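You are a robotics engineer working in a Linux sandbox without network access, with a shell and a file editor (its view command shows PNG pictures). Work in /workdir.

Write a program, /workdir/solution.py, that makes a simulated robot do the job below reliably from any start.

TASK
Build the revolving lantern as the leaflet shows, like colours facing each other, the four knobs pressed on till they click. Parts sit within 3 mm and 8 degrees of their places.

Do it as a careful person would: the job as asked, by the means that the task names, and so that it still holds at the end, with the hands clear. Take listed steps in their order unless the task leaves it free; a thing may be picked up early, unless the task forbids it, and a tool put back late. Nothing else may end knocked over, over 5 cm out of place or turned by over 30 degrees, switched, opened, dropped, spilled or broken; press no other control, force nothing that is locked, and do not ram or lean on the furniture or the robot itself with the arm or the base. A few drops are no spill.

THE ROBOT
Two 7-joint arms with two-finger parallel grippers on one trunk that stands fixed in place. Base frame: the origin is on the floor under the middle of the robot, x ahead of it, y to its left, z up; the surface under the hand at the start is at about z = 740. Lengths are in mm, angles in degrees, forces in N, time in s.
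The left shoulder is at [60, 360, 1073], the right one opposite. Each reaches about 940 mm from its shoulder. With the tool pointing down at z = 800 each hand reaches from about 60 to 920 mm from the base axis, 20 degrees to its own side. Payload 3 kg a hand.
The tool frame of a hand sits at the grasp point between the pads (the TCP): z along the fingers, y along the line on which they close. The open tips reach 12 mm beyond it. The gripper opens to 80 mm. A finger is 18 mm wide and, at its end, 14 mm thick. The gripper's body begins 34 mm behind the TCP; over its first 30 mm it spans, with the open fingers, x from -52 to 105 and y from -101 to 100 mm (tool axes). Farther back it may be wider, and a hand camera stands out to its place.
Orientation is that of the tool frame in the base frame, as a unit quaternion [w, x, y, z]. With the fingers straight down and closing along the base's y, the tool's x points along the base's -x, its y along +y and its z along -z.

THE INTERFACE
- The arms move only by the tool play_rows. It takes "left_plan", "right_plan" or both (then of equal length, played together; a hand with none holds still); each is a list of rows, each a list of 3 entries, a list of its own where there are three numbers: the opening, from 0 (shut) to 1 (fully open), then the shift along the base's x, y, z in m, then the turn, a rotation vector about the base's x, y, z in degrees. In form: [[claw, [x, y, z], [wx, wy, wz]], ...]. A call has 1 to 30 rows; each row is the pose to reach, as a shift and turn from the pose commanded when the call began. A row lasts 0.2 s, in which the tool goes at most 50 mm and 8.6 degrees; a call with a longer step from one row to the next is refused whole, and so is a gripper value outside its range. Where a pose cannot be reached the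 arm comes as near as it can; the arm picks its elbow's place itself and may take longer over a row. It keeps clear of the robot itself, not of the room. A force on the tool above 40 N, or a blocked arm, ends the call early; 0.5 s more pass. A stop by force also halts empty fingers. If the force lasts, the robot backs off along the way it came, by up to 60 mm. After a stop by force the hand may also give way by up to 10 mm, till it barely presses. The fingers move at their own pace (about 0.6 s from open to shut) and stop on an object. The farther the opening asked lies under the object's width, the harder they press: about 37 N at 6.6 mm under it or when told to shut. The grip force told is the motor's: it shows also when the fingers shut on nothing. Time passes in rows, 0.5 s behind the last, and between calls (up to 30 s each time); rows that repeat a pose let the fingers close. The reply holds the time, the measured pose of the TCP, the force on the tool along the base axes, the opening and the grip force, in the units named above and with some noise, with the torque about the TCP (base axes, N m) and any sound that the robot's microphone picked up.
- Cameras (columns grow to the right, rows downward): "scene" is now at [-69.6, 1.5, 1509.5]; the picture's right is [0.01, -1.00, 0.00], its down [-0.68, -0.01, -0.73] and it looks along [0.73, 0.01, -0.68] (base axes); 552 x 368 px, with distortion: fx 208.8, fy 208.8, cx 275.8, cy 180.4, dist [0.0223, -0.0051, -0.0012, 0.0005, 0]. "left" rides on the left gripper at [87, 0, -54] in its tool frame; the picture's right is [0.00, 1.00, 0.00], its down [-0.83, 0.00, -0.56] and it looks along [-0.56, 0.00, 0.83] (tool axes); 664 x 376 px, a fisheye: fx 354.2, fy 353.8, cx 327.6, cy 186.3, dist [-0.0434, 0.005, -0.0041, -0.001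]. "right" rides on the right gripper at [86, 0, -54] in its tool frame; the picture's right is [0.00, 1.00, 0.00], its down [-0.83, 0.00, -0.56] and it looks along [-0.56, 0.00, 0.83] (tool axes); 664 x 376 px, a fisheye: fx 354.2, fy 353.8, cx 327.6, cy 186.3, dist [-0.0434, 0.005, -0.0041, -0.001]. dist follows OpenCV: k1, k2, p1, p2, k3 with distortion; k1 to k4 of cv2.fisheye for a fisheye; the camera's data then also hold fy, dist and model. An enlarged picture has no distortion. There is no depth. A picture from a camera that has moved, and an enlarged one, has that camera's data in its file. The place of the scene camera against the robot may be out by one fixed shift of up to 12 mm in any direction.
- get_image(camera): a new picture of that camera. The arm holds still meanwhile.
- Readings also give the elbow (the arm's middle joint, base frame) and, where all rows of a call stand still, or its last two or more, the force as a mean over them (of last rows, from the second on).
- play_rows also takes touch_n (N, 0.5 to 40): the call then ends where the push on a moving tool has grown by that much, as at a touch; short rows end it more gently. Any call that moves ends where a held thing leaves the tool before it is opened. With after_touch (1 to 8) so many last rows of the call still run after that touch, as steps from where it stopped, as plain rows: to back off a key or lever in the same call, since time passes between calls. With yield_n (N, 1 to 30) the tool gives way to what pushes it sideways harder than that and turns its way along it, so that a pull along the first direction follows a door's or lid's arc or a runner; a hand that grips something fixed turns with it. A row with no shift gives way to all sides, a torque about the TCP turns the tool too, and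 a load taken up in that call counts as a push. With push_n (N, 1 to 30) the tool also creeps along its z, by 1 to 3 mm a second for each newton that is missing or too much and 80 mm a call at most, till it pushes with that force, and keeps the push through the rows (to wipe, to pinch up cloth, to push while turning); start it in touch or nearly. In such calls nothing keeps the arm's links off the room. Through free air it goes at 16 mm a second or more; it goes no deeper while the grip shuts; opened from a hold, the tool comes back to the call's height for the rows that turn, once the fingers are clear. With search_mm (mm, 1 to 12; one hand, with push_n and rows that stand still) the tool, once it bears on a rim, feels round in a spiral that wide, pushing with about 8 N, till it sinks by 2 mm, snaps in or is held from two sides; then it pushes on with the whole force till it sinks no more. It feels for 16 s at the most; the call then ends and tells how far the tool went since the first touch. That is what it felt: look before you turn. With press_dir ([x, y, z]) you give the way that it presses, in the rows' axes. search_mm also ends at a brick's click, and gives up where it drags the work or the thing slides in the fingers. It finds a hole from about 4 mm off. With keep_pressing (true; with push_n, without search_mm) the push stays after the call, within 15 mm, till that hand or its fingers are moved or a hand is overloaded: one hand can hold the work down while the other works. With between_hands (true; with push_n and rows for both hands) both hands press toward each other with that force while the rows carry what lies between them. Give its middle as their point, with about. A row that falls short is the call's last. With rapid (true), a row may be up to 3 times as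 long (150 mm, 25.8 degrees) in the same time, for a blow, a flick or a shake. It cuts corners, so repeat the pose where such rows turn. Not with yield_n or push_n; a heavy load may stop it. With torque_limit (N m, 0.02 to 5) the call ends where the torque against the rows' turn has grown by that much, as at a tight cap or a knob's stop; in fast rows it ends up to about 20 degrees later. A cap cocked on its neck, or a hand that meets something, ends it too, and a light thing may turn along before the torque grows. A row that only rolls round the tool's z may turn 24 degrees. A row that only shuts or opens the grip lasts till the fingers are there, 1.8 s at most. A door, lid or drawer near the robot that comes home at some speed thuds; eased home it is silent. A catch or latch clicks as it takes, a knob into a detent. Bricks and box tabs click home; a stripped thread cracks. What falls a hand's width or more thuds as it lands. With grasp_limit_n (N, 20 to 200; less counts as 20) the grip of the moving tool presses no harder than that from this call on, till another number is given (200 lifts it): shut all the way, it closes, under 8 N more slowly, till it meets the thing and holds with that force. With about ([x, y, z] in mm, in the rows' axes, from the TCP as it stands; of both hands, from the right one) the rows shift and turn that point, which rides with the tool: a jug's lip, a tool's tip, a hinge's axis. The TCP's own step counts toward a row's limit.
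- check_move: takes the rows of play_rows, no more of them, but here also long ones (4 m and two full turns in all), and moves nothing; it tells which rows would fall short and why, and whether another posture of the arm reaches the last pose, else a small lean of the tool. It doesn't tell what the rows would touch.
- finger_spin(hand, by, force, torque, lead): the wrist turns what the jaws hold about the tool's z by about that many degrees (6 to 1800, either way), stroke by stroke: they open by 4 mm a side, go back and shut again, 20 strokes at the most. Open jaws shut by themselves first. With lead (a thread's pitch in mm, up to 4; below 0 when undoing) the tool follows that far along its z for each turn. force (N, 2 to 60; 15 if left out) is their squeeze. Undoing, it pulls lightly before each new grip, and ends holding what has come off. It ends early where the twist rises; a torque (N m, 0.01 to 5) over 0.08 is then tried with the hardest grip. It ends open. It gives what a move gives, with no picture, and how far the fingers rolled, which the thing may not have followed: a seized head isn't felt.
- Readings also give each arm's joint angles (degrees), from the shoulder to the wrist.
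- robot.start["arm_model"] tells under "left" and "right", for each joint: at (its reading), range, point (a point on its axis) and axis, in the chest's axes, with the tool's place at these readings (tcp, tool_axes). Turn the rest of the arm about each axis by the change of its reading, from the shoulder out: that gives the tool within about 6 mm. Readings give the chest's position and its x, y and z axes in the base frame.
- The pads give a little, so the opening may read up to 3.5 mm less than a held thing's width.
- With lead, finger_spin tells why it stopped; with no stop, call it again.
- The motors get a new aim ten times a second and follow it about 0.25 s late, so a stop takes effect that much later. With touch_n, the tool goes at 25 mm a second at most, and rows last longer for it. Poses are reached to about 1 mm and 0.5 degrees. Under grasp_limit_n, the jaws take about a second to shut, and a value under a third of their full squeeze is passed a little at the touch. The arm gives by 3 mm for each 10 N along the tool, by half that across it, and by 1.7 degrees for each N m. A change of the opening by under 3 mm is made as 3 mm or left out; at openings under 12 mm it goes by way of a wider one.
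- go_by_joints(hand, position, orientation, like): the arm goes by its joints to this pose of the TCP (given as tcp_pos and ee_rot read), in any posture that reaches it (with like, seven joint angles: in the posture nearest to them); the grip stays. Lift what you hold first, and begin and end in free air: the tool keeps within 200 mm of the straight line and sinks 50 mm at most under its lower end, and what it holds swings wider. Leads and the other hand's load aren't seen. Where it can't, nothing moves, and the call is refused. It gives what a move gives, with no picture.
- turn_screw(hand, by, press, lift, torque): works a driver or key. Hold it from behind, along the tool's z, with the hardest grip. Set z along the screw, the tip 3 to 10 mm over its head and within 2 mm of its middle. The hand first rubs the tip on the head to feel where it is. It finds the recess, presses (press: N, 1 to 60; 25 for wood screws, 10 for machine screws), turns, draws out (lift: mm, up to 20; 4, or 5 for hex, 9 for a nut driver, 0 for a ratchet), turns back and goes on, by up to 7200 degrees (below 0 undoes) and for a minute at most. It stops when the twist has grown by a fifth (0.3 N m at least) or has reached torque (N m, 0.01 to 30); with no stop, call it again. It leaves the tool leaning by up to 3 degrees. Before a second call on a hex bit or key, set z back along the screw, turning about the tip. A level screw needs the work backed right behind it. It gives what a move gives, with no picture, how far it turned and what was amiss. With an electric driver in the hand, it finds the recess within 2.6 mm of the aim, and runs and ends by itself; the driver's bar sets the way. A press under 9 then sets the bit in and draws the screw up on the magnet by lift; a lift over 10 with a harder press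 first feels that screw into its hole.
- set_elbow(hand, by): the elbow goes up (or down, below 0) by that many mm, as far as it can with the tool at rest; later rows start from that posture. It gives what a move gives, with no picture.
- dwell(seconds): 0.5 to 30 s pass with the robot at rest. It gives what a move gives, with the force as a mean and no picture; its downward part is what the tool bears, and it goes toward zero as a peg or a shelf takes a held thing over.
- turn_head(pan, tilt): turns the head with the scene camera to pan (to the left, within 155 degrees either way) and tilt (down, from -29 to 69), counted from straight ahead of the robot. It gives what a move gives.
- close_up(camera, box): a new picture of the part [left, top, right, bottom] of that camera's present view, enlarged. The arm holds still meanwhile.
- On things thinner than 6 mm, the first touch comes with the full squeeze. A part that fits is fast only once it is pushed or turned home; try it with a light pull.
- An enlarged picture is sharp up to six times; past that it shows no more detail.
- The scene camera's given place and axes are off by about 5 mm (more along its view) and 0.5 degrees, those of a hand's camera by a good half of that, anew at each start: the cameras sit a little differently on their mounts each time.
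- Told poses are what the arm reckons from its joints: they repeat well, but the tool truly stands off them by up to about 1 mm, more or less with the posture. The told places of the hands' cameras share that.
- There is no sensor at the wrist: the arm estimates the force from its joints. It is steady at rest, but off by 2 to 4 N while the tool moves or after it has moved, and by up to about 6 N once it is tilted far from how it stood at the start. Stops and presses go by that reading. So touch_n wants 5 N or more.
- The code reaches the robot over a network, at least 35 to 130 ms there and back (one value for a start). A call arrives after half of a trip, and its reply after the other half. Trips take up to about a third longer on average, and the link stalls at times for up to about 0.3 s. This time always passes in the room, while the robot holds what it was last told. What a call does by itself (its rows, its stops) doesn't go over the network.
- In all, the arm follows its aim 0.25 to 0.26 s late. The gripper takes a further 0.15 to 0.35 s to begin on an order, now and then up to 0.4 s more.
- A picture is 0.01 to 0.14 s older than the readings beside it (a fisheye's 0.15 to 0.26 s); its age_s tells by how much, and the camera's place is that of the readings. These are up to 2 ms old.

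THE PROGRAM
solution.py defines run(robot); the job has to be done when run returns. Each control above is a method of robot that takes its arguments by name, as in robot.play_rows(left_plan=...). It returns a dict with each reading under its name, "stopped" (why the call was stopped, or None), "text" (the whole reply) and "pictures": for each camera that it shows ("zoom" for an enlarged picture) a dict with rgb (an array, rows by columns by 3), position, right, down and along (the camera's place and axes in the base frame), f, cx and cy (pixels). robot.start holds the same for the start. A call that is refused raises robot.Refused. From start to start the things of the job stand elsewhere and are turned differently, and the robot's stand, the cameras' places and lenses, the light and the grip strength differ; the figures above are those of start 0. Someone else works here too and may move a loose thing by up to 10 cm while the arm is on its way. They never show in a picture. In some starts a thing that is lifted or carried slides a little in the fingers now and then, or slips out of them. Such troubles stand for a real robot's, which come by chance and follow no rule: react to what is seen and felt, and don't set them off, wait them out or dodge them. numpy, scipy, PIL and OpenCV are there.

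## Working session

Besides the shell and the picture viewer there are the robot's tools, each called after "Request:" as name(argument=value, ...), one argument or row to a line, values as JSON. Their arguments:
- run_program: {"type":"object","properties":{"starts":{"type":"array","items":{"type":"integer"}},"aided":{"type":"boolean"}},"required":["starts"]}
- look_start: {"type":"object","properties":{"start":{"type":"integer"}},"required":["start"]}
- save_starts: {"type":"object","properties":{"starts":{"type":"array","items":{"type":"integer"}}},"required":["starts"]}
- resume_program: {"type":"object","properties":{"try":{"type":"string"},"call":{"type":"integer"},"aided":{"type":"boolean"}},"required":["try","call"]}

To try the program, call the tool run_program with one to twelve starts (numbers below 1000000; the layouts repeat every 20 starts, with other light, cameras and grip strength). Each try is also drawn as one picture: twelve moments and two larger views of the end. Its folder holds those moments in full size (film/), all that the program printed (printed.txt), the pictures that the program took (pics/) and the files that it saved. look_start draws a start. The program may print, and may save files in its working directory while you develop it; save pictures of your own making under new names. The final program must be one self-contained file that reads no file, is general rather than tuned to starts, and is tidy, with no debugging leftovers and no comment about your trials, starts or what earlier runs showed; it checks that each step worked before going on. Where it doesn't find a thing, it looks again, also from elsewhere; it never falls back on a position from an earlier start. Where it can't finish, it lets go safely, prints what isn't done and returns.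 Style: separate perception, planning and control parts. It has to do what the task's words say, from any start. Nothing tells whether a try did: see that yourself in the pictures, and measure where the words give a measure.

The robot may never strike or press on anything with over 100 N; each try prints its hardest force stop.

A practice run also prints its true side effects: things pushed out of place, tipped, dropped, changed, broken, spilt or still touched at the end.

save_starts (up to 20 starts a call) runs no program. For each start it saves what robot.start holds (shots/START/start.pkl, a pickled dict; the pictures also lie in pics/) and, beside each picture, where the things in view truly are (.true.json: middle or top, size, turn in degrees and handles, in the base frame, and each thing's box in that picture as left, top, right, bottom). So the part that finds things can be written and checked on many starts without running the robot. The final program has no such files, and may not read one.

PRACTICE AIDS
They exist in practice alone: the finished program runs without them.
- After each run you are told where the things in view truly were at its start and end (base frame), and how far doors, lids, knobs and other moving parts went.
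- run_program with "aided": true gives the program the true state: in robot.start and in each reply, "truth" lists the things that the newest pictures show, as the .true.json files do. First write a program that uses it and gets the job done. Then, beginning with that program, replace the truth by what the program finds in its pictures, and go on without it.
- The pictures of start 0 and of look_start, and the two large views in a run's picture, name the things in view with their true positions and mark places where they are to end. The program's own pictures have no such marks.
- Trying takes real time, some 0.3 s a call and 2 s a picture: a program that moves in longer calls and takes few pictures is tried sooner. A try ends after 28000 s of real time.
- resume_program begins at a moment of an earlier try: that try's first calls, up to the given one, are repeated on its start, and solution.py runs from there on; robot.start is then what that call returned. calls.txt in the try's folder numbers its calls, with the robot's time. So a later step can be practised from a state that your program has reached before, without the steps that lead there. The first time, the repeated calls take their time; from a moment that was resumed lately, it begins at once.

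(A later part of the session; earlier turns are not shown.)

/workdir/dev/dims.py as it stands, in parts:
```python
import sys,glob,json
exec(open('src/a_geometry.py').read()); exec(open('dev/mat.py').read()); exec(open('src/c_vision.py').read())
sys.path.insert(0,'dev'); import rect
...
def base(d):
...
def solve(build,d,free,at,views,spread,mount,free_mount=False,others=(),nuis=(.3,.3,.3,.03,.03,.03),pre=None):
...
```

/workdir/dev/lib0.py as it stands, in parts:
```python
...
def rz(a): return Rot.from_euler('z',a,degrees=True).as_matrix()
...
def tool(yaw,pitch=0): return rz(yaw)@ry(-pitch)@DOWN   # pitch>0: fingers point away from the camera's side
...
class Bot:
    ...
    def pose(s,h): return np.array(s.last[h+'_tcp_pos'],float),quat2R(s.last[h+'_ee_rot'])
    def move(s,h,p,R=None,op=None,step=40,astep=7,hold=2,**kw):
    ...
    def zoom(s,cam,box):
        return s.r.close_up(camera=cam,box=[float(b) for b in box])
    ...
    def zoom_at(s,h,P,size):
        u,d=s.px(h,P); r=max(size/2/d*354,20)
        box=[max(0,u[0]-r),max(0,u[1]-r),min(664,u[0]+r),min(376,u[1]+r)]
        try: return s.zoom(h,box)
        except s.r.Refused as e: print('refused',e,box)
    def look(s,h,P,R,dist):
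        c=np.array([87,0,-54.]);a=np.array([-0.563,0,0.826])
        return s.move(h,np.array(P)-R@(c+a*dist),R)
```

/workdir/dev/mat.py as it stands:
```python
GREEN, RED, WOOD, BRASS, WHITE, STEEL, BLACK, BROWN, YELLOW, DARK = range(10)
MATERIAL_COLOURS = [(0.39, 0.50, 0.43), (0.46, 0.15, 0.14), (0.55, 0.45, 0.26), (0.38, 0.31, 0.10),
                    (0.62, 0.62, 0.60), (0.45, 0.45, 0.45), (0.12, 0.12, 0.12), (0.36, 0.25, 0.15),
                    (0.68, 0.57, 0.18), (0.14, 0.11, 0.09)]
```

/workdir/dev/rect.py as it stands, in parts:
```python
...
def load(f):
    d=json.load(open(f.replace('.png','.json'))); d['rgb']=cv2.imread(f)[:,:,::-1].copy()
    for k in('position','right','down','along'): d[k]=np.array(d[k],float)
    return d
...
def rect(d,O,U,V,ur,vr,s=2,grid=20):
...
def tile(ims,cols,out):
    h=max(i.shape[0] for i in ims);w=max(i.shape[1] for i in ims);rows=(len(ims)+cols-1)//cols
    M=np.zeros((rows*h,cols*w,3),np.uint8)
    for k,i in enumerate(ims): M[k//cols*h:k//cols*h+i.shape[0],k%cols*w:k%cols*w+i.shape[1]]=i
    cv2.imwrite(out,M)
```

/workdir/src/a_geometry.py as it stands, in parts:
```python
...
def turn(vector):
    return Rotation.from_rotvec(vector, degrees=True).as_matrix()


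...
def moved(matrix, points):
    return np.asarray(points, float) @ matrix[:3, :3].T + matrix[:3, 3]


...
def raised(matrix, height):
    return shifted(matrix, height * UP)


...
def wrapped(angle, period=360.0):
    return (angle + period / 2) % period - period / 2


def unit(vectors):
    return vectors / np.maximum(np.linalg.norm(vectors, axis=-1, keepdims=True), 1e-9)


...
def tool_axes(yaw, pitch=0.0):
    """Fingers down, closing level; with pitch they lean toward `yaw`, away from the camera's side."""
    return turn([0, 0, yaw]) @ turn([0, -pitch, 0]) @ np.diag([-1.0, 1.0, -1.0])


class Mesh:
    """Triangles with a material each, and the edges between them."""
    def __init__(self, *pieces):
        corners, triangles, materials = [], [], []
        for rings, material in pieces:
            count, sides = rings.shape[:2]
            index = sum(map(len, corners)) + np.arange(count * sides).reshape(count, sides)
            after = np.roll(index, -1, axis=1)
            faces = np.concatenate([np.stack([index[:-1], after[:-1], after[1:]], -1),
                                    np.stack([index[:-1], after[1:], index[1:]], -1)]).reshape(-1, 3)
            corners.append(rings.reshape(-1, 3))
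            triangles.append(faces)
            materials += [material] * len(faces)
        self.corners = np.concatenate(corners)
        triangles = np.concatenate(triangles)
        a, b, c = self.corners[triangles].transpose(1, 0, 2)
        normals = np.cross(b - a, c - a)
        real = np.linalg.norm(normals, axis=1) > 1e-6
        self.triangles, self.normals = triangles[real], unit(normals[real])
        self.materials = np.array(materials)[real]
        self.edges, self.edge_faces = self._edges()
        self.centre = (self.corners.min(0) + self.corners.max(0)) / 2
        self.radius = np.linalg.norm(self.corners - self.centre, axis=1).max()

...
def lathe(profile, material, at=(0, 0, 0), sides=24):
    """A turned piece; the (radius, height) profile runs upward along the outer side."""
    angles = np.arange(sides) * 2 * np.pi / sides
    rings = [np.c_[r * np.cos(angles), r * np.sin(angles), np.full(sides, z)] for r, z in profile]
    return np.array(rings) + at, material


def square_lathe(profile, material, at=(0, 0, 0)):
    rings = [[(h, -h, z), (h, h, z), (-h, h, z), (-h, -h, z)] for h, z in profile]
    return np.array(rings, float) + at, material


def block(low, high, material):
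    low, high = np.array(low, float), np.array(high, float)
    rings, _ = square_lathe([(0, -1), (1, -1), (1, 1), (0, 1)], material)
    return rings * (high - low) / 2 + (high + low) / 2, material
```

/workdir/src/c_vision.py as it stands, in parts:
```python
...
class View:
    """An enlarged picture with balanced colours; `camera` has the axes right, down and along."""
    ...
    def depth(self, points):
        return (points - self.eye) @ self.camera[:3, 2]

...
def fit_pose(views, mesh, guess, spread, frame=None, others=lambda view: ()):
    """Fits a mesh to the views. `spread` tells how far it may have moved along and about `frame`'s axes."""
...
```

```bash
cd /workdir
cat > dev/e4.py <<'E'
def run(robot):
    b=Bot(robot)
    tr={t['name']:t for t in robot.start['truth']} if isinstance(robot.start['truth'],list) else {t['name']:t for t in robot.start['truth']['things']}
    B=np.array(tr['lantern base']['centre']);B[2]=760; a=tr['lantern base']['yaw']+90; Rb=rz(a)
    b.move('right',[480,-400,1060],tool(0,0))
    b.move('left',[600,300,1060],tool(0,0))
    cs=[B+Rb@[i*70,j*70,0] for i in(1,-1) for j in(1,-1)]
    def zs(tips=False):
        for c in cs: b.zoom_at('left',c,70)
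    b.look('left',B,tool(0,-10),310); b.move('left',b.pose('left')[0],hold=3); b.zoom_at('left',B,260); zs(); b.zoom_at('left',B,130)
    b.look('left',B,tool(-70,0),480); b.move('left',b.pose('left')[0],hold=3); b.zoom_at('left',B+[0,0,50],300); zs()
    b.look('left',B,tool(50,0),400); b.move('left',b.pose('left')[0],hold=3); b.zoom_at('left',B+[0,0,50],300)
    b.move('left',[560,150,1000],tool(0,20))
    b.look('left',B+[0,0,70],tool(0,40),450); b.move('left',b.pose('left')[0],hold=3); b.zoom_at('left',B+[0,0,60],300)
    b.look('left',B+[0,0,70],tool(0,40),260); b.move('left',b.pose('left')[0],hold=3); b.zoom_at('left',B+[0,0,60],300);b.zoom_at('left',B,130)
    b.zoom_at('left',B+Rb@[-65,65,135],50)
    # settling
    b.move('left',[700,250,1000],tool(-10,25))
    def play(sh,n,hold):
        rows=[[1.0,[float(x)*min(1,k/n)/1000 for x in sh],[0,0,0]] for k in range(1,n+hold+1)]
        r=robot.play_rows(left_plan=rows); return np.array(r['left_tcp_pos']),r
    p0,_=play([0,0,0],1,5); cmd=p0.copy()
    for sh,n,hold in [([0,0,0],1,5),([0,0,40],1,0),([0,0,0],1,0),([0,0,0],1,0),([0,0,0],1,5),([0,0,-40],4,0),([0,0,0],1,2),([0,40,0],2,2),([0,0,0],1,2),([0,-40,0],2,2),([40,0,0],2,2),([-40,0,0],2,2)]+[([.3,0,0],1,1)]*4+[([-.3,0,0],1,1)]*4+[([0,.3,0],1,1)]*4+[([0,-.3,0],1,1)]*4+[([0,0,-5],2,1)]*4+[([0,0,-40],8,1)]*2:
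        p,r=play(sh,n,hold); cmd=cmd+sh
        print('S',sh,n,hold,p-cmd,r['left_force'],r.get('left_mean force'))
E
cat dev/lib0.py dev/e4.py > solution.py
```

```text
(no output)
```

Request:
run_program(
  starts=[1,15],
  aided=true,
)

```text
start 1: the program ran to its end; ended at 77 s after 65 calls; force stops 0; side effects: none; picture: runs/006_start1/film.png
truly, at the start (base frame, mm): lantern base middle [721.0, 43.0, 824.0], turned -85.0 degrees; lantern post middle [851.0, 455.0, 814.0], turned -84.0 degrees; lantern panel middle [874.0, -198.0, 808.0], turned -30.0 degrees; lantern post middle [857.0, 401.0, 814.0], turned -84.0 degrees; lantern panel middle [848.0, -243.0, 808.0], turned -30.0 degrees; lantern post middle [863.0, 347.0, 814.0], turned -84.0 degrees; lantern panel middle [826.0, -282.0, 808.0], turned -30.0 degrees; lantern post middle [869.0, 294.0, 814.0], turned -84.0 degrees; lantern panel middle [800.0, -326.0, 808.0], turned -30.0 degrees; tea light middle [631.0, 203.0, 757.0], turned -89.0 degrees; tea light middle [619.0, 293.0, 757.0], turned -83.0 degrees; lantern spindle middle [875.0, 240.0, 798.0], turned -84.0 degrees; shadow wheel middle [721.0, 248.0, 771.0], turned -99.0 degrees; lantern top middle [644.0, -218.0, 762.0], turned -97.0 degrees; lantern knob middle [563.0, 157.0, 751.0], turned -97.0 degrees; lantern knob middle [576.0, 84.0, 751.0], turned -80.0 degrees
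truly, at the end (base frame, mm): lantern base middle [721.0, 43.0, 824.0], turned -85.0 degrees; lantern post middle [851.0, 455.0, 814.0], turned -84.0 degrees; lantern panel middle [874.0, -198.0, 808.0], turned -30.0 degrees; lantern post middle [857.0, 401.0, 814.0], turned -84.0 degrees; lantern panel middle [848.0, -243.0, 808.0], turned -30.0 degrees; lantern post middle [863.0, 347.0, 814.0], turned -84.0 degrees; lantern panel middle [826.0, -282.0, 808.0], turned -30.0 degrees; lantern post middle [869.0, 294.0, 814.0], turned -84.0 degrees; lantern panel middle [800.0, -326.0, 808.0], turned -30.0 degrees; tea light middle [631.0, 203.0, 757.0], turned -89.0 degrees; tea light middle [619.0, 293.0, 757.0], turned -83.0 degrees; lantern spindle middle [875.0, 240.0, 798.0], turned -84.0 degrees; shadow wheel middle [721.0, 248.0, 771.0], turned -99.0 degrees; lantern top middle [644.0, -218.0, 762.0], turned -97.0 degrees; lantern knob middle [563.0, 157.0, 751.0], turned -97.0 degrees; lantern knob middle [576.0, 84.0, 751.0], turned -80.0 degrees
.3, -1.5, -0.5] None []
left -> [572.18  43.   914.98] err [ 0.22 -0.4   0.22] [-0.04  0.01  0.11] q [-92.5, -30.0, 120.4, 131.9, -47.1, -2.0, 87.0] F [1.1, -1.7, -1.1] None []
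left -> [572.4  42.6 915.2] err [-0.1  0.  -0.1] [0. 0. 0.] q [-92.5, -30.0, 120.3, 131.9, -47.0, -2.0, 87.0] F [1.1, -2.0, -1.1] None []
left -> [ 700  250 1000] err [ 0.  -0.3  0.1] [-0.16 -0.04  0.09] q [-148.6, -14.0, 158.5, 121.5, 12.5, 20.7, -9.0] F [1.0, -1.7, 0.1] None []
S [0, 0, 0] 1 5 [0. 0. 0.] [0.9, -1.6, 0.1] [0.77, -1.6, 0.13]
S [0, 0, 40] 1 0 [0.6 1.5 0.2] [1.1, -1.7, -0.5] None
S [0, 0, 0] 1 0 [0.3 0.7 0.7] [0.0, -1.1, -0.1] [0.35, -1.38, 0.09]
S [0, 0, 0] 1 0 [0.3 0.7 0.6] [-0.1, -1.0, 0.2] [0.13, -1.2, 0.12]
S [0, 0, 0] 1 5 [0.3 0.7 0.6] [0.0, -1.0, 0.1] [0.11, -1.21, 0.12]
S [0, 0, -40] 4 0 [0.5 0.5 0.6] [1.3, -2.3, -0.7] None
S [0, 0, 0] 1 2 [0.4 0.4 0.7] [1.3, -2.2, -0.6] [1.24, -2.37, -0.76]
S [0, 40, 0] 2 2 [0.2 0.5 0.5] [0.3, -2.0, -0.9] [0.41, -1.49, -0.76]
S [0, 0, 0] 1 2 [0.2 0.4 0.5] [0.2, -2.1, -0.9] [0.22, -2.1, -0.8]
S [0, -40, 0] 2 2 [0.2 0.  0.7] [-0.1, -2.5, 0.3] [0.31, -2.31, -0.07]
S [40, 0, 0] 2 2 [ 0.2  0.3 -0.2] [0.0, -1.1, -0.1] [0.46, -0.99, 0.01]
S [-40, 0, 0] 2 2 [-0.3  0.2 -0.2] [0.0, -0.8, 1.4] [-0.17, -1.13, 1.0]
S [0.3, 0, 0] 1 1 [-0.4  0.2 -0.2] [0.3, -1.1, 1.5] None
S [0.3, 0, 0] 1 1 [ 0.1  0.1 -0.1] [0.0, -1.8, -0.4] None
S [0.3, 0, 0] 1 1 [-0.2  0.1 -0.1] [0.0, -1.4, -0.2] None
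S [0.3, 0, 0] 1 1 [0.1 0.2 0. ] [0.9, -2.3, -0.1] None
S [-0.3, 0, 0] 1 1 [0.3 0.2 0. ] [0.8, -2.2, -0.1] None
S [-0.3, 0, 0] 1 1 [0.6 0.2 0. ] [0.9, -2.5, -0.1] None
S [-0.3, 0, 0] 1 1 [-0.2  0.1 -0.1] [1.6, -2.6, 0.0] None
S [-0.3, 0, 0] 1 1 [ 0.1  0.1 -0.1] [1.2, -2.4, 0.1] None
S [0, 0.3, 0] 1 1 [ 0.1 -0.2 -0.1] [1.4, -2.6, 0.0] None
S [0, 0.3, 0] 1 1 [ 0.5  0.5 -0.1] [1.6, -2.2, -1.1] None
S [0, 0.3, 0] 1 1 [ 0.5  0.1 -0.1] [1.8, -2.2, -1.1] None
S [0, 0.3, 0] 1 1 [ 0.5 -0.2 -0.1] [1.7, -2.1, -1.0] None
S [0, -0.3, 0] 1 1 [ 0.5  0.1 -0.1] [1.9, -2.0, -1.0] None
S [0, -0.3, 0] 1 1 [ 0.5  0.4 -0.1] [1.9, -2.2, -1.1] None
S [0, -0.3, 0] 1 1 [ 0.2 -0.2  0.3] [0.8, -2.7, -1.0] None
S [0, -0.3, 0] 1 1 [0.2 0.6 0. ] [1.1, -2.4, -1.0] None
S [0, 0, -5] 2 1 [0.2 0.8 0.4] [1.7, -3.0, 0.5] None
S [0, 0, -5] 2 1 [0.1 0.7 0.2] [0.1, -1.5, 0.8] None
S [0, 0, -5] 2 1 [0.2 0.4 0.2] [0.2, -1.7, -0.3] None
S [0, 0, -5] 2 1 [0.3 0.3 0.3] [1.1, -1.5, -0.1] None
S [0, 0, -40] 8 1 [ 0.   0.2 -0.3] [0.9, -2.3, -0.5] None
S [0, 0, -40] 8 1 [0.  0.3 0.2] [0.3, -1.4, -0.5] None

start 15: the program ran to its end; ended at 76 s after 65 calls; force stops 0; side effects: none; picture: runs/006_start15/film.png
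truly, at the start (base frame, mm): lantern base middle [715.0, 47.0, 824.0], turned -87.0 degrees; lantern post middle [842.0, 415.0, 814.0], turned -95.0 degrees; lantern panel middle [909.0, -174.0, 808.0], turned -32.0 degrees; lantern post middle [838.0, 361.0, 814.0], turned -95.0 degrees; lantern panel middle [882.0, -218.0, 808.0], turned -32.0 degrees; lantern post middle [833.0, 307.0, 814.0], turned -95.0 degrees; lantern panel middle [858.0, -256.0, 808.0], turned -32.0 degrees; lantern post middle [828.0, 253.0, 814.0], turned -95.0 degrees; lantern panel middle [831.0, -300.0, 808.0], turned -32.0 degrees; tea light middle [610.0, 238.0, 757.0], turned -57.0 degrees; tea light middle [644.0, 339.0, 757.0], turned -91.0 degrees; lantern spindle middle [824.0, 199.0, 798.0], turned -95.0 degrees; shadow wheel middle [732.0, 210.0, 771.0], turned -90.0 degrees; lantern top middle [652.0, -198.0, 762.0], turned -82.0 degrees; lantern knob middle [572.0, 157.0, 751.0], turned -123.0 degrees; lantern knob middle [579.0, 97.0, 751.0], turned -68.0 degrees
truly, at the end (base frame, mm): lantern base middle [715.0, 47.0, 824.0], turned -87.0 degrees; lantern post middle [842.0, 415.0, 814.0], turned -95.0 degrees; lantern panel middle [909.0, -174.0, 808.0], turned -32.0 degrees; lantern post middle [838.0, 361.0, 814.0], turned -95.0 degrees; lantern panel middle [882.0, -218.0, 808.0], turned -32.0 degrees; lantern post middle [833.0, 307.0, 814.0], turned -95.0 degrees; lantern panel middle [858.0, -256.0, 808.0], turned -32.0 degrees; lantern post middle [828.0, 253.0, 814.0], turned -95.0 degrees; lantern panel middle [831.0, -300.0, 808.0], turned -32.0 degrees; tea light middle [610.0, 238.0, 757.0], turned -57.0 degrees; tea light middle [644.0, 339.0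, 757.0], turned -91.0 degrees; lantern spindle middle [824.0, 199.0, 798.0], turned -95.0 degrees; shadow wheel middle [732.0, 210.0, 771.0], turned -90.0 degrees; lantern top middle [652.0, -198.0, 762.0], turned -82.0 degrees; lantern knob middle [572.0, 157.0, 751.0], turned -123.0 degrees; lantern knob middle [579.0, 97.0, 751.0], turned -68.0 degrees
, 1.3, 0.3] None []
left -> [566.18  47.   914.98] err [0.32 0.1  0.42] [-0.22  0.12 -0.08] q [-90.1, -30.2, 118.1, 133.7, -45.4, -3.4, 85.7] F [1.3, 0.2, 1.1] None []
left -> [566.5  47.1 915.4] err [-0.1  0.  -0.1] [-0.   -0.11  0.  ] q [-90.1, -30.2, 118.1, 133.7, -45.4, -3.4, 85.7] F [1.2, 0.1, 1.2] None []
left -> [ 700  250 1000] err [ 0.3  0.  -0.1] [ 0.03 -0.06 -0.22] q [-149.5, -14.0, 159.4, 121.5, 12.0, 20.7, -8.9] F [-0.2, -0.1, 0.5] None []
S [0, 0, 0] 1 5 [0. 0. 0.] [-0.3, -0.2, 0.5] [-0.37, -0.22, 0.57]
S [0, 0, 40] 1 0 [-0.6  0.5  0. ] [2.0, -0.5, -0.1] None
S [0, 0, 0] 1 0 [0.1 0.3 0.3] [0.0, 1.1, 0.0] [0.22, 0.74, 0.2]
S [0, 0, 0] 1 0 [0.1 0.3 0.3] [0.0, 1.2, -0.1] [0.05, 1.11, 0.02]
S [0, 0, 0] 1 5 [0.1 0.2 0.3] [0.0, 1.1, 0.0] [0.05, 1.13, 0.02]
S [0, 0, -40] 4 0 [-0.2  0.1  0.2] [1.4, 0.1, 1.8] None
S [0, 0, 0] 1 2 [-0.2  0.2  0.3] [1.2, 0.0, 2.1] [1.3, 0.24, 2.0]
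S [0, 40, 0] 2 2 [-0.4 -0.1  0.1] [0.2, -0.6, 0.8] [0.1, 0.02, 1.01]
S [0, 0, 0] 1 2 [-0.4  0.   0.2] [0.0, -0.9, 1.0] [0.05, -0.73, 0.96]
S [0, -40, 0] 2 2 [-0.4  0.1  0.6] [0.2, 1.8, 2.2] [0.16, 1.55, 1.69]
S [40, 0, 0] 2 2 [-0.3  0.2  0.1] [0.6, -0.8, 1.6] [0.4, -0.17, 1.83]
S [-40, 0, 0] 2 2 [-0.2 -0.2  0.4] [1.8, 0.1, 1.0] [1.44, 0.47, 1.03]
S [0.3, 0, 0] 1 1 [-0.5 -0.3  0.3] [1.8, -0.1, 1.0] None
S [0.3, 0, 0] 1 1 [-0.8 -0.3  0.3] [1.8, -0.1, 0.9] None
S [0.3, 0, 0] 1 1 [ 0.  -0.4  0.2] [1.0, -0.4, 0.8] None
S [0.3, 0, 0] 1 1 [-0.3 -0.4  0.2] [0.9, -0.3, 0.8] None
S [-0.3, 0, 0] 1 1 [ 0.  -0.4  0.2] [0.9, -0.2, 0.8] None
S [-0.3, 0, 0] 1 1 [ 0.3 -0.4  0.2] [0.9, -0.1, 0.8] None
S [-0.3, 0, 0] 1 1 [-0.7 -0.5  0.3] [0.9, 0.7, 0.6] None
S [-0.3, 0, 0] 1 1 [-0.4 -0.5  0.2] [1.0, 0.6, 0.6] None
S [0, 0.3, 0] 1 1 [-0.2  0.3  0.2] [0.5, 1.3, -0.2] None
S [0, 0.3, 0] 1 1 [-0.2 -0.1  0.2] [0.6, 1.4, -0.3] None
S [0, 0.3, 0] 1 1 [-0.2 -0.4  0.2] [0.5, 1.2, -0.3] None
S [0, 0.3, 0] 1 1 [-0.2 -0.7  0.2] [0.5, 1.3, -0.2] None
S [0, -0.3, 0] 1 1 [-0.2 -0.4  0.2] [0.4, 1.3, -0.1] None
S [0, -0.3, 0] 1 1 [-0.2 -0.1  0.2] [0.6, 1.5, -0.3] None
S [0, -0.3, 0] 1 1 [-0.2  0.2  0.2] [0.6, 1.2, -0.2] None
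S [0, -0.3, 0] 1 1 [-0.2 -0.4  0.1] [-0.4, 1.6, 0.6] None
S [0, 0, -5] 2 1 [-0.4 -0.2  0.4] [0.8, 1.2, 1.3] None
S [0, 0, -5] 2 1 [-0.3  0.4  0.5] [-0.1, 0.4, 2.3] None
S [0, 0, -5] 2 1 [-0.2  0.4  0.3] [0.8, -0.8, 2.1] None
S [0, 0, -5] 2 1 [-0.1  0.4  0.4] [-0.3, -0.8, 1.0] None
S [0, 0, -40] 8 1 [-0.3  0.   0.1] [1.7, 0.3, 2.6] None
S [0, 0, -40] 8 1 [ 0.  -0.2  0.5] [1.6, 0.0, 2.3] None
```

```bash
cd /workdir
cat > dev/dims2.py <<'E'
exec(open('dev/dims.py').read().split("if __name__")[0])
for run,p in(('006_start1',pose((721,43,740),5)),('006_start15',pose((715,47,740),3))):
    V=[View(rect.load(f),(1,1,1)) for f in sorted(glob.glob(f'runs/{run}/pics/*zoom.png'))]
    d0=dict(H=20,bev=1.6,w=90,s=65.3,so=13.7,si=11.6,sh=25,rr=3.1,rh=167,ry=36.2,ro=22.3,ri=19.9,rz=27,co=11.1,ci=7.7,cz=34)
    fl=[10,10,2,.1,.1,3]
    f=fit_pose([V[0]],base(d0),p,[4,4,4,.5,.5,1]); print(f.support,f.at[:3,3],f.spread)
    d,at,mount,O=solve(base,d0,[],p,V,fl,np.zeros(6),True)
    d,at,mount,O=solve(base,d0,list(d0),at,V,fl,mount,True)
    print(np.array([v.focal/v.depth(at[:3,3]) for v in V]))
E
python3 dev/dims2.py | grep -v '^ \[\|^\[\['
```

```text
0.8876404494382022 [721.08  42.72 738.81] [0.18 0.08 0.29 0.09 0.11 0.08]
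base [722.36  42.73 741.92] yaw 5.28 tilt 0.21 mount [-0.47  2.09 -3.32 -0.03  0.06  0.13] rms [0.39 0.82 0.72 1.06 1.22 0.54 0.34 0.46 0.54 0.55 0.65 0.38 0.38 0.38 0.43 0.33]
    
base [722.35  42.51 742.34] yaw 5.32 tilt 0.22 mount [-0.52  2.19 -3.55 -0.01  0.04  0.08] rms [0.29 0.57 0.62 1.1  1.03 0.34 0.31 0.34 0.35 0.39 0.38 0.35 0.43 0.35 0.34 0.46]
    H=19.33(0.08) bev=2.44(0.07) w=90.47(0.09) s=65.47(0.06) so=13.72(0.02) si=11.66(0.02) sh=24.66(0.07) rr=3.06(0.01) rh=165.99(0.22) ry=36.29(0.04) ro=22.27(0.03) ri=20.17(0.02) rz=26.66(0.07) co=11.13(0.02) ci=7.04(0.04) cz=33.68(0.08)
[2.06 7.51 7.52 7.3  7.4  4.63 1.74 4.97 4.97 4.97 4.97 1.59 1.9  1.53 4.55 7.03]
0.9351145038167938 [719.64  48.28 743.29] [0.17 0.09 0.29 0.09 0.11 0.08]
base [714.53  47.32 738.59] yaw 2.38 tilt 0.25 mount [ 3.41 -2.84  2.2  -0.04 -0.73  0.39] rms [0.65 0.84 0.62 1.01 1.21 0.74 0.73 0.94 1.05 0.58 0.53 0.75 0.64 0.63 0.83 0.51]
    
base [716.97  48.13 739.41] yaw 3.12 tilt 0.16 mount [ 1.43 -3.39 10.73  0.12 -0.29 -0.07] rms [0.31 0.57 0.52 0.85 0.78 0.35 0.67 0.4  0.86 0.57 0.5  0.33 0.56 0.63 0.74 1.  ]
    H=18.87(0.13) bev=2.18(0.10) w=88.26(0.10) s=63.86(0.07) so=13.35(0.02) si=11.34(0.02) sh=24.00(0.12) rr=2.83(0.01) rh=165.00(0.28) ry=35.34(0.05) ro=21.71(0.03) ri=19.67(0.03) rz=25.96(0.12) co=10.86(0.03) ci=6.89(0.06) cz=32.72(0.15)
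[2.13 7.77 7.78 7.61 7.67 4.79 1.78 5.1  5.09 5.09 5.09 1.64 1.96 1.6  4.75 7.36]
```

```bash
cd /workdir
cat > src/b_parts.py <<'E'


# =============================================================================
# The kit: shapes of the parts, and where the leaflet puts them on the base
# =============================================================================

GREEN, RED, WOOD, BRASS, WHITE, STEEL, BLACK, BROWN, YELLOW, DARK = range(10)
MATERIAL_COLOURS = [(0.39, 0.50, 0.43), (0.46, 0.15, 0.14), (0.55, 0.45, 0.26), (0.38, 0.31, 0.10),
                    (0.62, 0.62, 0.60), (0.45, 0.45, 0.45), (0.12, 0.12, 0.12), (0.36, 0.25, 0.15),
                    (0.68, 0.57, 0.18), (0.14, 0.11, 0.09)]

TABLE_Z = 740.0
CORNERS = ((1, 1), (1, -1), (-1, 1), (-1, -1))
BASE_HALF, BASE_FLOOR = 90.0, 22.0
ROD_OFFSET, ROD_TOP = 65.0, 167.0
RING_OFFSET, RING_TOP, BOSS_TOP, SOCKET_TOP = 36.0, 29.0, 36.0, 27.0
POST_LENGTH, PANEL_SIZE, TOP_PLATE, SPINDLE_LENGTH = 124.0, 116.0, 8.5, 93.0
POST_RACK_FLOOR, PANEL_RACK_FLOOR, POST_PITCH, PANEL_PITCH = 12.0, 10.0, 54.0, 48.0


def ring(outer, inner, top, at, bore):
    """A brass ring on the base; its walls mirror the red floor."""
    return [lathe([(outer, BASE_FLOOR), (outer, top)], RED, at), lathe([(outer, top), (inner, top)], BRASS, at),
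            lathe([(inner, top), (inner, BASE_FLOOR)], bore, at)]


def base_mesh():
    slab = [(0, 1.2), (87.6, 1.2), (89.2, 2), (89.9, 3.6), (89.9, 19.4), (89.2, 21.2), (87.4, 22), (0, 22)]
    pieces = [square_lathe(slab, RED)] + ring(11, 7.7, BOSS_TOP, (0, 0, 0), DARK)
    for side in (1, -1):
        pieces += ring(22, 20, RING_TOP, (0, side * RING_OFFSET, 0), RED)
    for i, j in CORNERS:
        at = (i * ROD_OFFSET, j * ROD_OFFSET, 0)
        wall = [(13.6, BASE_FLOOR), (13.6, SOCKET_TOP), (11.6, SOCKET_TOP), (10.8, SOCKET_TOP - 1), (10.8, BASE_FLOOR)]
        rod = [(3, BASE_FLOOR), (3, ROD_TOP - 1.5), (1.7, ROD_TOP), (0, ROD_TOP)]
        pieces += [square_lathe(wall, RED, at), lathe(rod, STEEL, at, 12)]
    return Mesh(*pieces)


def post_mesh():
    ribs = [block((6.1 * i - 3.9, 6.1 * j - 3.9, 0), (6.1 * i + 3.9, 6.1 * j + 3.9, POST_LENGTH), WOOD)
            for i, j in CORNERS]
    bore = lathe([(0, -0.05), (3.45, -0.05), (3.45, POST_LENGTH + 0.05), (0, POST_LENGTH + 0.05)], DARK, sides=12)
    return Mesh(*ribs, block((-5.5, -5.5, 0), (5.5, 5.5, POST_LENGTH), WOOD), bore)


def panel_mesh(colour):
    half = PANEL_SIZE / 2
    return Mesh(block((-half, -1.5, 0), (half, 1.5, PANEL_SIZE), WOOD),
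                block((-50, -1.55, half - 50), (50, 1.55, half + 50), colour))


def top_mesh():
    frame = square_lathe([(52, 0), (77.8, 0), (77.8, TOP_PLATE), (52, TOP_PLATE), (52, 0)], RED)
    legs = [block((-6.8, y - 7.8, TOP_PLATE), (6.8, y + 7.8, 29), RED) for y in (63.6, -63.6)]
    holes = [lathe([(4, TOP_PLATE + 0.05), (0, TOP_PLATE + 0.05)], DARK, (i * ROD_OFFSET, j * ROD_OFFSET, 0), 16)
             for i, j in CORNERS]
    return Mesh(frame, block((-6.8, -71.4, 28.6), (6.8, 71.4, 43.5), RED), *legs, *holes)


def wheel_mesh():
    return Mesh(lathe([(41.2, 0), (43.2, 0), (43.2, 38), (41.2, 38)], WHITE, sides=32),
                lathe([(41.2, 38), (41.2, 0)], DARK, sides=32),
                lathe([(7.1, 34), (7.1, 59), (5, 62), (0, 62)], YELLOW, sides=16))


def finger_mesh(width):
    """The fingers in the tool frame, a little oversize, for telling what they hide."""
    pieces = []
    for side in (1, -1):
        for inner, outer, low, high in ((0, 15.5, -7, 12.5), (7, 27, -36, -6)):
            y = sorted([side * (width / 2 + inner), side * (width / 2 + outer)])
            pieces.append(block((-10, y[0], low), (10, y[1], high), BLACK))
    return Mesh(*pieces)


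@dataclass(eq=False)
class Kind:
    """A sort of part. Its frame stands upright with the origin in the middle of its underside."""
    name: str
    mesh: Mesh
    period: float = 0.0       # the turn about its axis after which it is the same; 0 for a round part
    width: float = 0.0        # across the jaws
    grips: tuple = ()         # places of the TCP in the part's frame, the best first
    pitches: tuple = ()       # leans of the tool, the best first
    grip_yaw: float = 0.0
    squeeze: float = 40.0

    @property
    def height(self):
        return self.mesh.corners[:, 2].max()


BASE = Kind("base", base_mesh(), 180)
LIGHT = Kind("tea light", Mesh(lathe([(0, 0), (18.1, 0), (18.1, 19), (0, 19)], WHITE),
                               lathe([(3, 19), (4.2, 24.3), (1, 33.5), (0, 33.5)], BRASS, sides=12)),
             0, 36, ((0, 0, 22),), (0, 8, 15), squeeze=25)
SPINDLE = Kind("spindle", Mesh(lathe([(0, 0), (7, 0), (7, 29), (0, 29)], BRASS),
                               lathe([(2.2, 29), (2.2, 87), (0.7, 93), (0, 93)], STEEL, sides=12)),
               0, 4.4, ((0, 0, 80), (0, 0, 86)), (0, 8, 15, 20, 25, 30, 35, 40, 45))
WHEEL = Kind("shadow wheel", wheel_mesh(), 0, 14, ((0, 0, 56),), (0, 8, 15, 22), squeeze=25)
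POST = Kind("post", post_mesh(), 90, 20, ((0, 0, 110), (0, 0, 116)), (20, 25, 15, 30, 10, 35, 40, 0, 45))
PANEL_GRIPS = ((0, 0, 106), (-20, 0, 106), (20, 0, 106))
PANEL_PITCHES = (15, 20, 10, 25, 30, 0, 35, 40, 45)
RED_PANEL = Kind("red panel", panel_mesh(RED), 180, 3, PANEL_GRIPS, PANEL_PITCHES)
YELLOW_PANEL = Kind("yellow panel", panel_mesh(YELLOW), 180, 3, PANEL_GRIPS, PANEL_PITCHES)
TOP = Kind("top", top_mesh(), 180, 13.6, ((0, 0, 39),), (0, 10, 20, 30, -10, -20), grip_yaw=90, squeeze=60)
KNOB = Kind("knob", Mesh(lathe([(0, 0), (8.5, 0), (8.5, 17.2), (4, 23), (0, 23)], BRASS)),
            0, 17, ((0, 0, 16.5),), (0, 10, 20, 30), squeeze=60)
POST_RACK = Kind("post rack", Mesh(block((-24, -138, 0), (24, 138, POST_RACK_FLOOR), BROWN),
                                   lathe([(12, 12), (12, 20), (9, 20), (9, 12)], BROWN, (0, -2 * POST_PITCH, 0))))
PANEL_RACK = Kind("panel rack", Mesh(block((-45, -96, 0), (45, 96, PANEL_RACK_FLOOR), BROWN), *[
    block((-45, slot * PANEL_PITCH + y - 2.5, PANEL_RACK_FLOOR), (45, slot * PANEL_PITCH + y + 2.5, 40), BROWN)
    for slot in (-1.5, -0.5, 0.5, 1.5) for y in (5, -5)]))

WHEEL_SEAT = 62.0


def corner_seats(height):
    return [pose((i * ROD_OFFSET, j * ROD_OFFSET, height)) for i, j in CORNERS]


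# The leaflet's steps in their order; the base's y runs through its rings.
LEAFLET = (
    [(LIGHT, pose((0, side * RING_OFFSET, BASE_FLOOR))) for side in (-1, 1)]
    + [(SPINDLE, pose((0, 0, BASE_FLOOR))), (WHEEL, pose((0, 0, WHEEL_SEAT)))]
    + [(POST, seat) for seat in corner_seats(BASE_FLOOR)]
    + [(RED_PANEL, pose((side * ROD_OFFSET, 0, SOCKET_TOP), 90)) for side in (1, -1)]
    + [(YELLOW_PANEL, pose((0, side * ROD_OFFSET, SOCKET_TOP))) for side in (1, -1)]
    + [(TOP, pose((0, 0, BASE_FLOOR + POST_LENGTH)))]
    + [(KNOB, seat) for seat in corner_seats(BASE_FLOOR + POST_LENGTH + TOP_PLATE)])
E
python3 - <<'E'
s=open('src/a_geometry.py').read()
s=s.replace('''        corners, triangles, materials = [], [], []
''','''        self.pieces = [rings.reshape(-1, 3) for rings, _ in pieces]
        corners, triangles, materials = [], [], []
''')
open('src/a_geometry.py','w').write(s)
E
cat > src/e_planning.py <<'E'


# =============================================================================
# Planning: reach, clearance, grasps and paths
# =============================================================================

class ArmModel:
    """Kinematics of one arm, for many poses at once."""

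    STRETCH_LIMIT = 42.0

    def __init__(self, start, side):
        model = start["arm_model"][side]
        chest = pose(start["chest position"], axes=np.array(start["chest axes"], float).T)
        self.zero = np.array(model["at"], float)
        self.limits = np.array(model["range"], float)
        self.limits[3, 0] = self.STRETCH_LIMIT
        self.points = moved(chest, model["point"])
        self.axes = unit(np.array(model["axis"], float) @ chest[:3, :3].T)
        self.tool = chest @ pose(model["tcp"], axes=np.array(model["tool_axes"], float).T)
        self.shoulder = self.points[0]
        self.sense = np.sign(self.axes[0, 2])

    def forward(self, joints):
        """Tool positions and axes, and each joint's point and axis."""
        axes, shift = np.tile(np.eye(3), (len(joints), 1, 1)), np.zeros((len(joints), 3))
        points, directions = [], []
        for k in range(7):
            points.append(axes @ self.points[k] + shift)
            directions.append(axes @ self.axes[k])
            axes = axes @ turn(np.outer(joints[:, k] - self.zero[k], self.axes[k]))
            shift = points[-1] - axes @ self.points[k]
        return axes @ self.tool[:3, 3] + shift, axes @ self.tool[:3, :3], np.stack(points, 1), np.stack(directions, 1)

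    def bearing(self, tool):
        return np.degrees(np.arctan2(tool[1, 3] - self.shoulder[1], tool[0, 3] - self.shoulder[0]))

    def heading(self, tool):
        """The tool's yaw, counted the way round that the last joint can go."""
        middle = self.bearing(tool) - self.sense * self.limits[6].mean()
        return middle + wrapped(np.degrees(np.arctan2(-tool[0, 1], tool[1, 1])) - middle)

    def solve(self, tools):
        """Elbow-up postures for the tool poses, and the degrees left to the nearest joint limit."""
        tools = np.array(tools)
        bearings = np.array([self.bearing(tool) for tool in tools])
        rolls = bearings - np.array([self.heading(tool) for tool in tools])
        joints = np.tile([0.0, 25, 0, 105, 0, 50, 0], (len(tools), 1))
        joints[:, 0], joints[:, 6] = self.sense * bearings, self.sense * rolls
        low, high = self.limits.T
        for _ in range(30):
            position, axes, points, directions = self.forward(joints)
            twist = Rotation.from_matrix(tools[:, :3, :3] @ axes.transpose(0, 2, 1)).as_rotvec()
            error = np.concatenate([(tools[:, :3, 3] - position) / 300, twist], 1)
            rates = np.concatenate([np.cross(directions, position[:, None] - points) / 300, directions], 2)
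            wish = np.maximum(low + 30 - joints, 0) - np.maximum(joints - high + 30, 0)
            wish[:, 2] -= joints[:, 2] * 0.5
            wish = np.radians(wish) * 0.4
            rest = error - np.einsum("bjk,bj->bk", rates, wish)
            gram = rates.transpose(0, 2, 1) @ rates + 2e-4 * np.eye(6)
            step = np.degrees(wish + (rates @ np.linalg.solve(gram, rest[..., None]))[..., 0])
            joints = joints + step * np.minimum(1, 20 / np.abs(step).max(1, keepdims=True).clip(1e-9))
            joints[:, 3] = np.maximum(joints[:, 3], self.STRETCH_LIMIT - 10)
        spare = np.minimum(joints - low, high - joints).min(1)
        return joints, np.where(np.linalg.norm(error, axis=1) < 0.01, spare, -99.0)

    def forearm(self, joints):
        """Points along the underside of the wrist and forearm."""
        points = self.forward(joints)[2]
        elbow, wrist = points[:, 3], points[:, 5]
        line = wrist[:, None] + np.linspace(0, 0.5, 6)[:, None] * (elbow - wrist)[:, None]
        angles = np.arange(12) * np.pi / 6
        bowl = np.concatenate([np.c_[r * np.cos(angles), r * np.sin(angles), np.full(12, z)]
                               for r, z in ((25, -72), (55, -55), (75, -20))])
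        return (line[:, :, None] + bowl).reshape(len(joints), -1, 3)


def box_skin(low, high, step=6.0):
    ticks = [np.linspace(a, b, int((b - a) / step) + 2) for a, b in zip(low, high)]
    grid = np.stack(np.meshgrid(*ticks), -1).reshape(-1, 3)
    return grid[np.any(np.isclose(grid, low) | np.isclose(grid, high), axis=1)]


def tube_skin(radius, low, high, step=8.0):
    angles = np.linspace(0, 2 * np.pi, int(2 * np.pi * radius / step), endpoint=False)
    return np.array([(radius * np.cos(a), radius * np.sin(a), z) for a in angles for z in np.arange(low, high, step)])


HAND_SKIN = np.concatenate([
    box_skin((-19, -102, -70), (19, 102, -34)), box_skin((-23, -102, -126), (23, 104, -70), 8),
    box_skin((-52, -17, -80), (-19, 17, -42)), box_skin((76, -13, -78), (108, 13, -44)),
    box_skin((19, -6, -96), (80, 6, -70)), box_skin((-27, -92, -152), (27, -40, -110), 8),
    tube_skin(33, -108, -86), tube_skin(46, -240, -104)])


def finger_skin(width):
    finger = np.concatenate([box_skin((-9, 0, -6), (9, 15, 12), 4), box_skin((-10, 9, -14), (10, 20, -6), 4),
                             box_skin((-10, 12, -34), (10, 26, -14), 4)]) + (0, width / 2, 0)
    return np.concatenate([finger, finger * (1, -1, 1)])


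def mesh_skin(mesh, step=8.0):
    return np.concatenate([box_skin(piece.min(0), piece.max(0) + 1e-3, step) for piece in mesh.pieces])


class Relief:
    """The heights of everything on the table, widened by several margins."""

    CELL, ORIGIN, SHAPE = 1.5, np.array([300.0, -650.0]), (600, 900)
    MARGINS = (1.5, 3.0, 4.5, 6.0, 9.0, 12.0, 18.0)

    def __init__(self, bodies):
        heights = np.zeros(self.SHAPE, np.float32)
        pieces = [moved(at, piece) for mesh, at in bodies for piece in mesh.pieces]
        for piece in sorted(pieces, key=lambda corners: corners[:, 2].max()):
            cells = np.rint((piece[:, 1::-1] - self.ORIGIN[::-1]) / self.CELL).astype(np.int32)
            cv2.fillConvexPoly(heights, cv2.convexHull(cells), float(piece[:, 2].max()))
        self.layers = {}
        for margin in self.MARGINS:
            size = 2 * int(margin / self.CELL) + 1
            wider = cv2.dilate(heights, cv2.getStructuringElement(cv2.MORPH_ELLIPSE, (size, size)))
            self.layers[margin] = np.maximum(wider + margin / 2, TABLE_Z + 1.0)

    def lift(self, points, margin):
        """How far each set of points has to rise to keep this margin."""
        cells = np.rint((points[..., :2] - self.ORIGIN) / self.CELL).astype(int).clip(0, np.array(self.SHAPE) - 1)
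        return (self.layers[margin][cells[..., 0], cells[..., 1]] - points[..., 2]).max(-1)

    def clearance(self, points):
        return max([0.0] + list(itertools.takewhile(lambda margin: self.lift(points, margin) <= 0, self.MARGINS)))


def likenesses(kind, at):
    """The poses in which a part looks the same as at `at`."""
    return [at @ pose(yaw=angle) for angle in np.arange(0, 360, kind.period or 15)]


def grasp_of(kind, point, pitch):
    return pose(point, axes=tool_axes(kind.grip_yaw, pitch))


@dataclass
class Stance:
    """A tool pose, the part's pose that goes with it, and how comfortable it is (1 at best, below 0 unusable)."""
    tool: np.ndarray
    part: np.ndarray
    ease: float


def best_stance(model, relief, parts, grasp, opening, rise):
    """Among equivalent poses of a part, the one where the hand has most room and reach, also `rise` mm higher."""
    skin = np.concatenate([HAND_SKIN, finger_skin(opening)])
    tools = [part @ grasp for part in parts]
    usable = [k for k, tool in enumerate(tools) if abs(tool[2, 1]) < 0.15 and tool[2, 2] < -0.45]
    best = Stance(tools[0], parts[0], -9.0)
    if not usable:
        return best
    joints, spare = model.solve([raised(tools[k], height) for height in (0, rise) for k in usable])
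    for k, joint_spare, forearm in zip(usable, spare.reshape(2, -1).min(0), model.forearm(joints)):
        if joint_spare < 0:
            continue
        room = relief.clearance(np.concatenate([moved(tools[k], skin), forearm]))
        twist = abs(wrapped(model.heading(tools[k]) - model.bearing(tools[k])))
        ease = min((room - 2) / 7, joint_spare / 18, 1.0) - twist / 2000
        if ease > best.ease:
            best = Stance(tools[k], parts[k], ease)
    return best
E
cat > dev/feas.py <<'E'
import json,glob,pickle,time
for f in('a_geometry','b_parts','e_planning'): exec(open(f'src/{f}.py').read())
np.set_printoptions(precision=1,suppress=True,linewidth=200)
st=pickle.load(open('shots/0/start.pkl','rb')); M={s:ArmModel(st,s) for s in('left','right')}
def truth(s):
    seen={}
    for f in glob.glob(f'shots/{s}/pics/*.true.json'):
        for t in json.load(open(f))['things']: seen[(t['name'],tuple(t['centre']))]=t
    K={'lantern base':BASE,'lantern post':POST,'lantern panel':RED_PANEL,'tea light':LIGHT,'lantern spindle':SPINDLE,'shadow wheel':WHEEL,'lantern top':TOP,'lantern knob':KNOB}
    return [(K[t['name']],pose(t['centre'][:2]+[t['foot_top_z'][0]],t['yaw']+(0 if 'panel' in t['name'] else 90))) for t in seen.values()]
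if __name__=='__main__':
    for kind,side,rise in((SPINDLE,'left',25),(POST,'left',40),(RED_PANEL,'right',45),(TOP,'right',30),(WHEEL,'left',30),(LIGHT,'left',30)):
        P=sorted(kind.pitches); print(kind.name,P)
        W=[]
        for s in range(20):
            T=truth(s); rows=[]
            for i,(k,at) in enumerate(T):
                if k is kind:
                    R=Relief([(a.mesh,b) for j,(a,b) in enumerate(T) if j!=i])
                    rows.append([max(best_stance(M[side],R,likenesses(k,at),grasp_of(k,g,p),k.width+12,rise).ease for g in k.grips) for p in P])
            W.append(np.min(rows,0).clip(-1))
        W=np.array(W)
        if kind is SPINDLE: print(W)
        else: print(' worst',W.min(0),' share>0.3',(W>.3).mean(0))
E
time python3 dev/feas.py
```

```text
spindle [0, 8, 15, 20, 25, 30, 35, 40, 45]
[[ 0.6  1.   1.   1.   1.   1.   1.   1.   1. ]
 [-1.  -0.3  0.1  0.4  1.   1.   1.   1.   1. ]
 [-1.  -1.  -0.3 -0.3  0.2  0.5  0.7  1.   1. ]
 [ 1.   1.   1.   1.   1.   1.   1.   0.8  0.5]
 [ 1.   1.   1.   1.   1.   0.8  0.6  0.6  0.1]
 [-1.   0.1  0.1  0.5  1.   1.   1.   0.5 -0.3]
 [-1.   0.1  0.4  0.6  1.   1.   1.   1.   1. ]
 [ 0.4  0.5  0.3  0.5  1.   1.   1.  -0.3 -0.3]
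 [ 0.6  1.   1.   1.   1.   1.   1.   1.   0.3]
 [-1.   0.1  0.1  0.5  1.   1.   1.   1.   1. ]
 [-1.  -1.  -0.3  0.2  0.6  0.8  1.   1.   0.3]
 [ 0.5  1.   1.   1.   1.   1.   1.   1.   1. ]
 [ 1.   1.   1.   1.   1.   1.   1.   1.   0.9]
 [-1.   0.7  1.   1.   1.   1.   1.   1.   1. ]
 [-1.  -1.  -0.3 -0.3  0.2  0.5  0.7  1.   1. ]
 [ 0.9  1.   1.   1.   1.   1.   0.3 -0.1 -0.3]
 [ 0.3  1.   1.   1.   1.   1.   1.   1.   1. ]
 [-1.  -1.  -1.  -0.3 -0.1 -0.1  0.3  0.9  1. ]
 [ 0.9  1.   1.   1.   1.   1.   0.5  0.1 -0.1]
 [ 0.5  1.   1.   1.   1.   1.   1.   1.   1. ]]
post [0, 10, 15, 20, 25, 30, 35, 40, 45]
 worst [-1.  -1.  -1.   0.  -0.1 -0.1 -0.1 -0.3 -0.3]  share>0.3 [0.2 0.8 0.9 0.2 0.1 0.1 0.  0.  0. ]
red panel [0, 10, 15, 20, 25, 30, 35, 40, 45]
 worst [-1.  -1.  -1.  -1.  -1.   0.3  0.6  0.3 -0.3]  share>0.3 [0.3 0.8 0.8 0.8 0.9 1.  1.  0.9 0. ]
top [-20, -10, 0, 10, 20, 30]
 worst [ 0.5  0.1 -0.3 -0.1  0.5  0.1]  share>0.3 [1.  0.9 0.9 0.9 1.  0.8]
shadow wheel [0, 8, 15, 22]
 worst [1. 1. 1. 1.]  share>0.3 [1. 1. 1. 1.]
tea light [0, 8, 15]
 worst [1. 1. 1.]  share>0.3 [1. 1. 1.]
real	0m50.511s
user	0m50.214s
sys	0m0.392s
```

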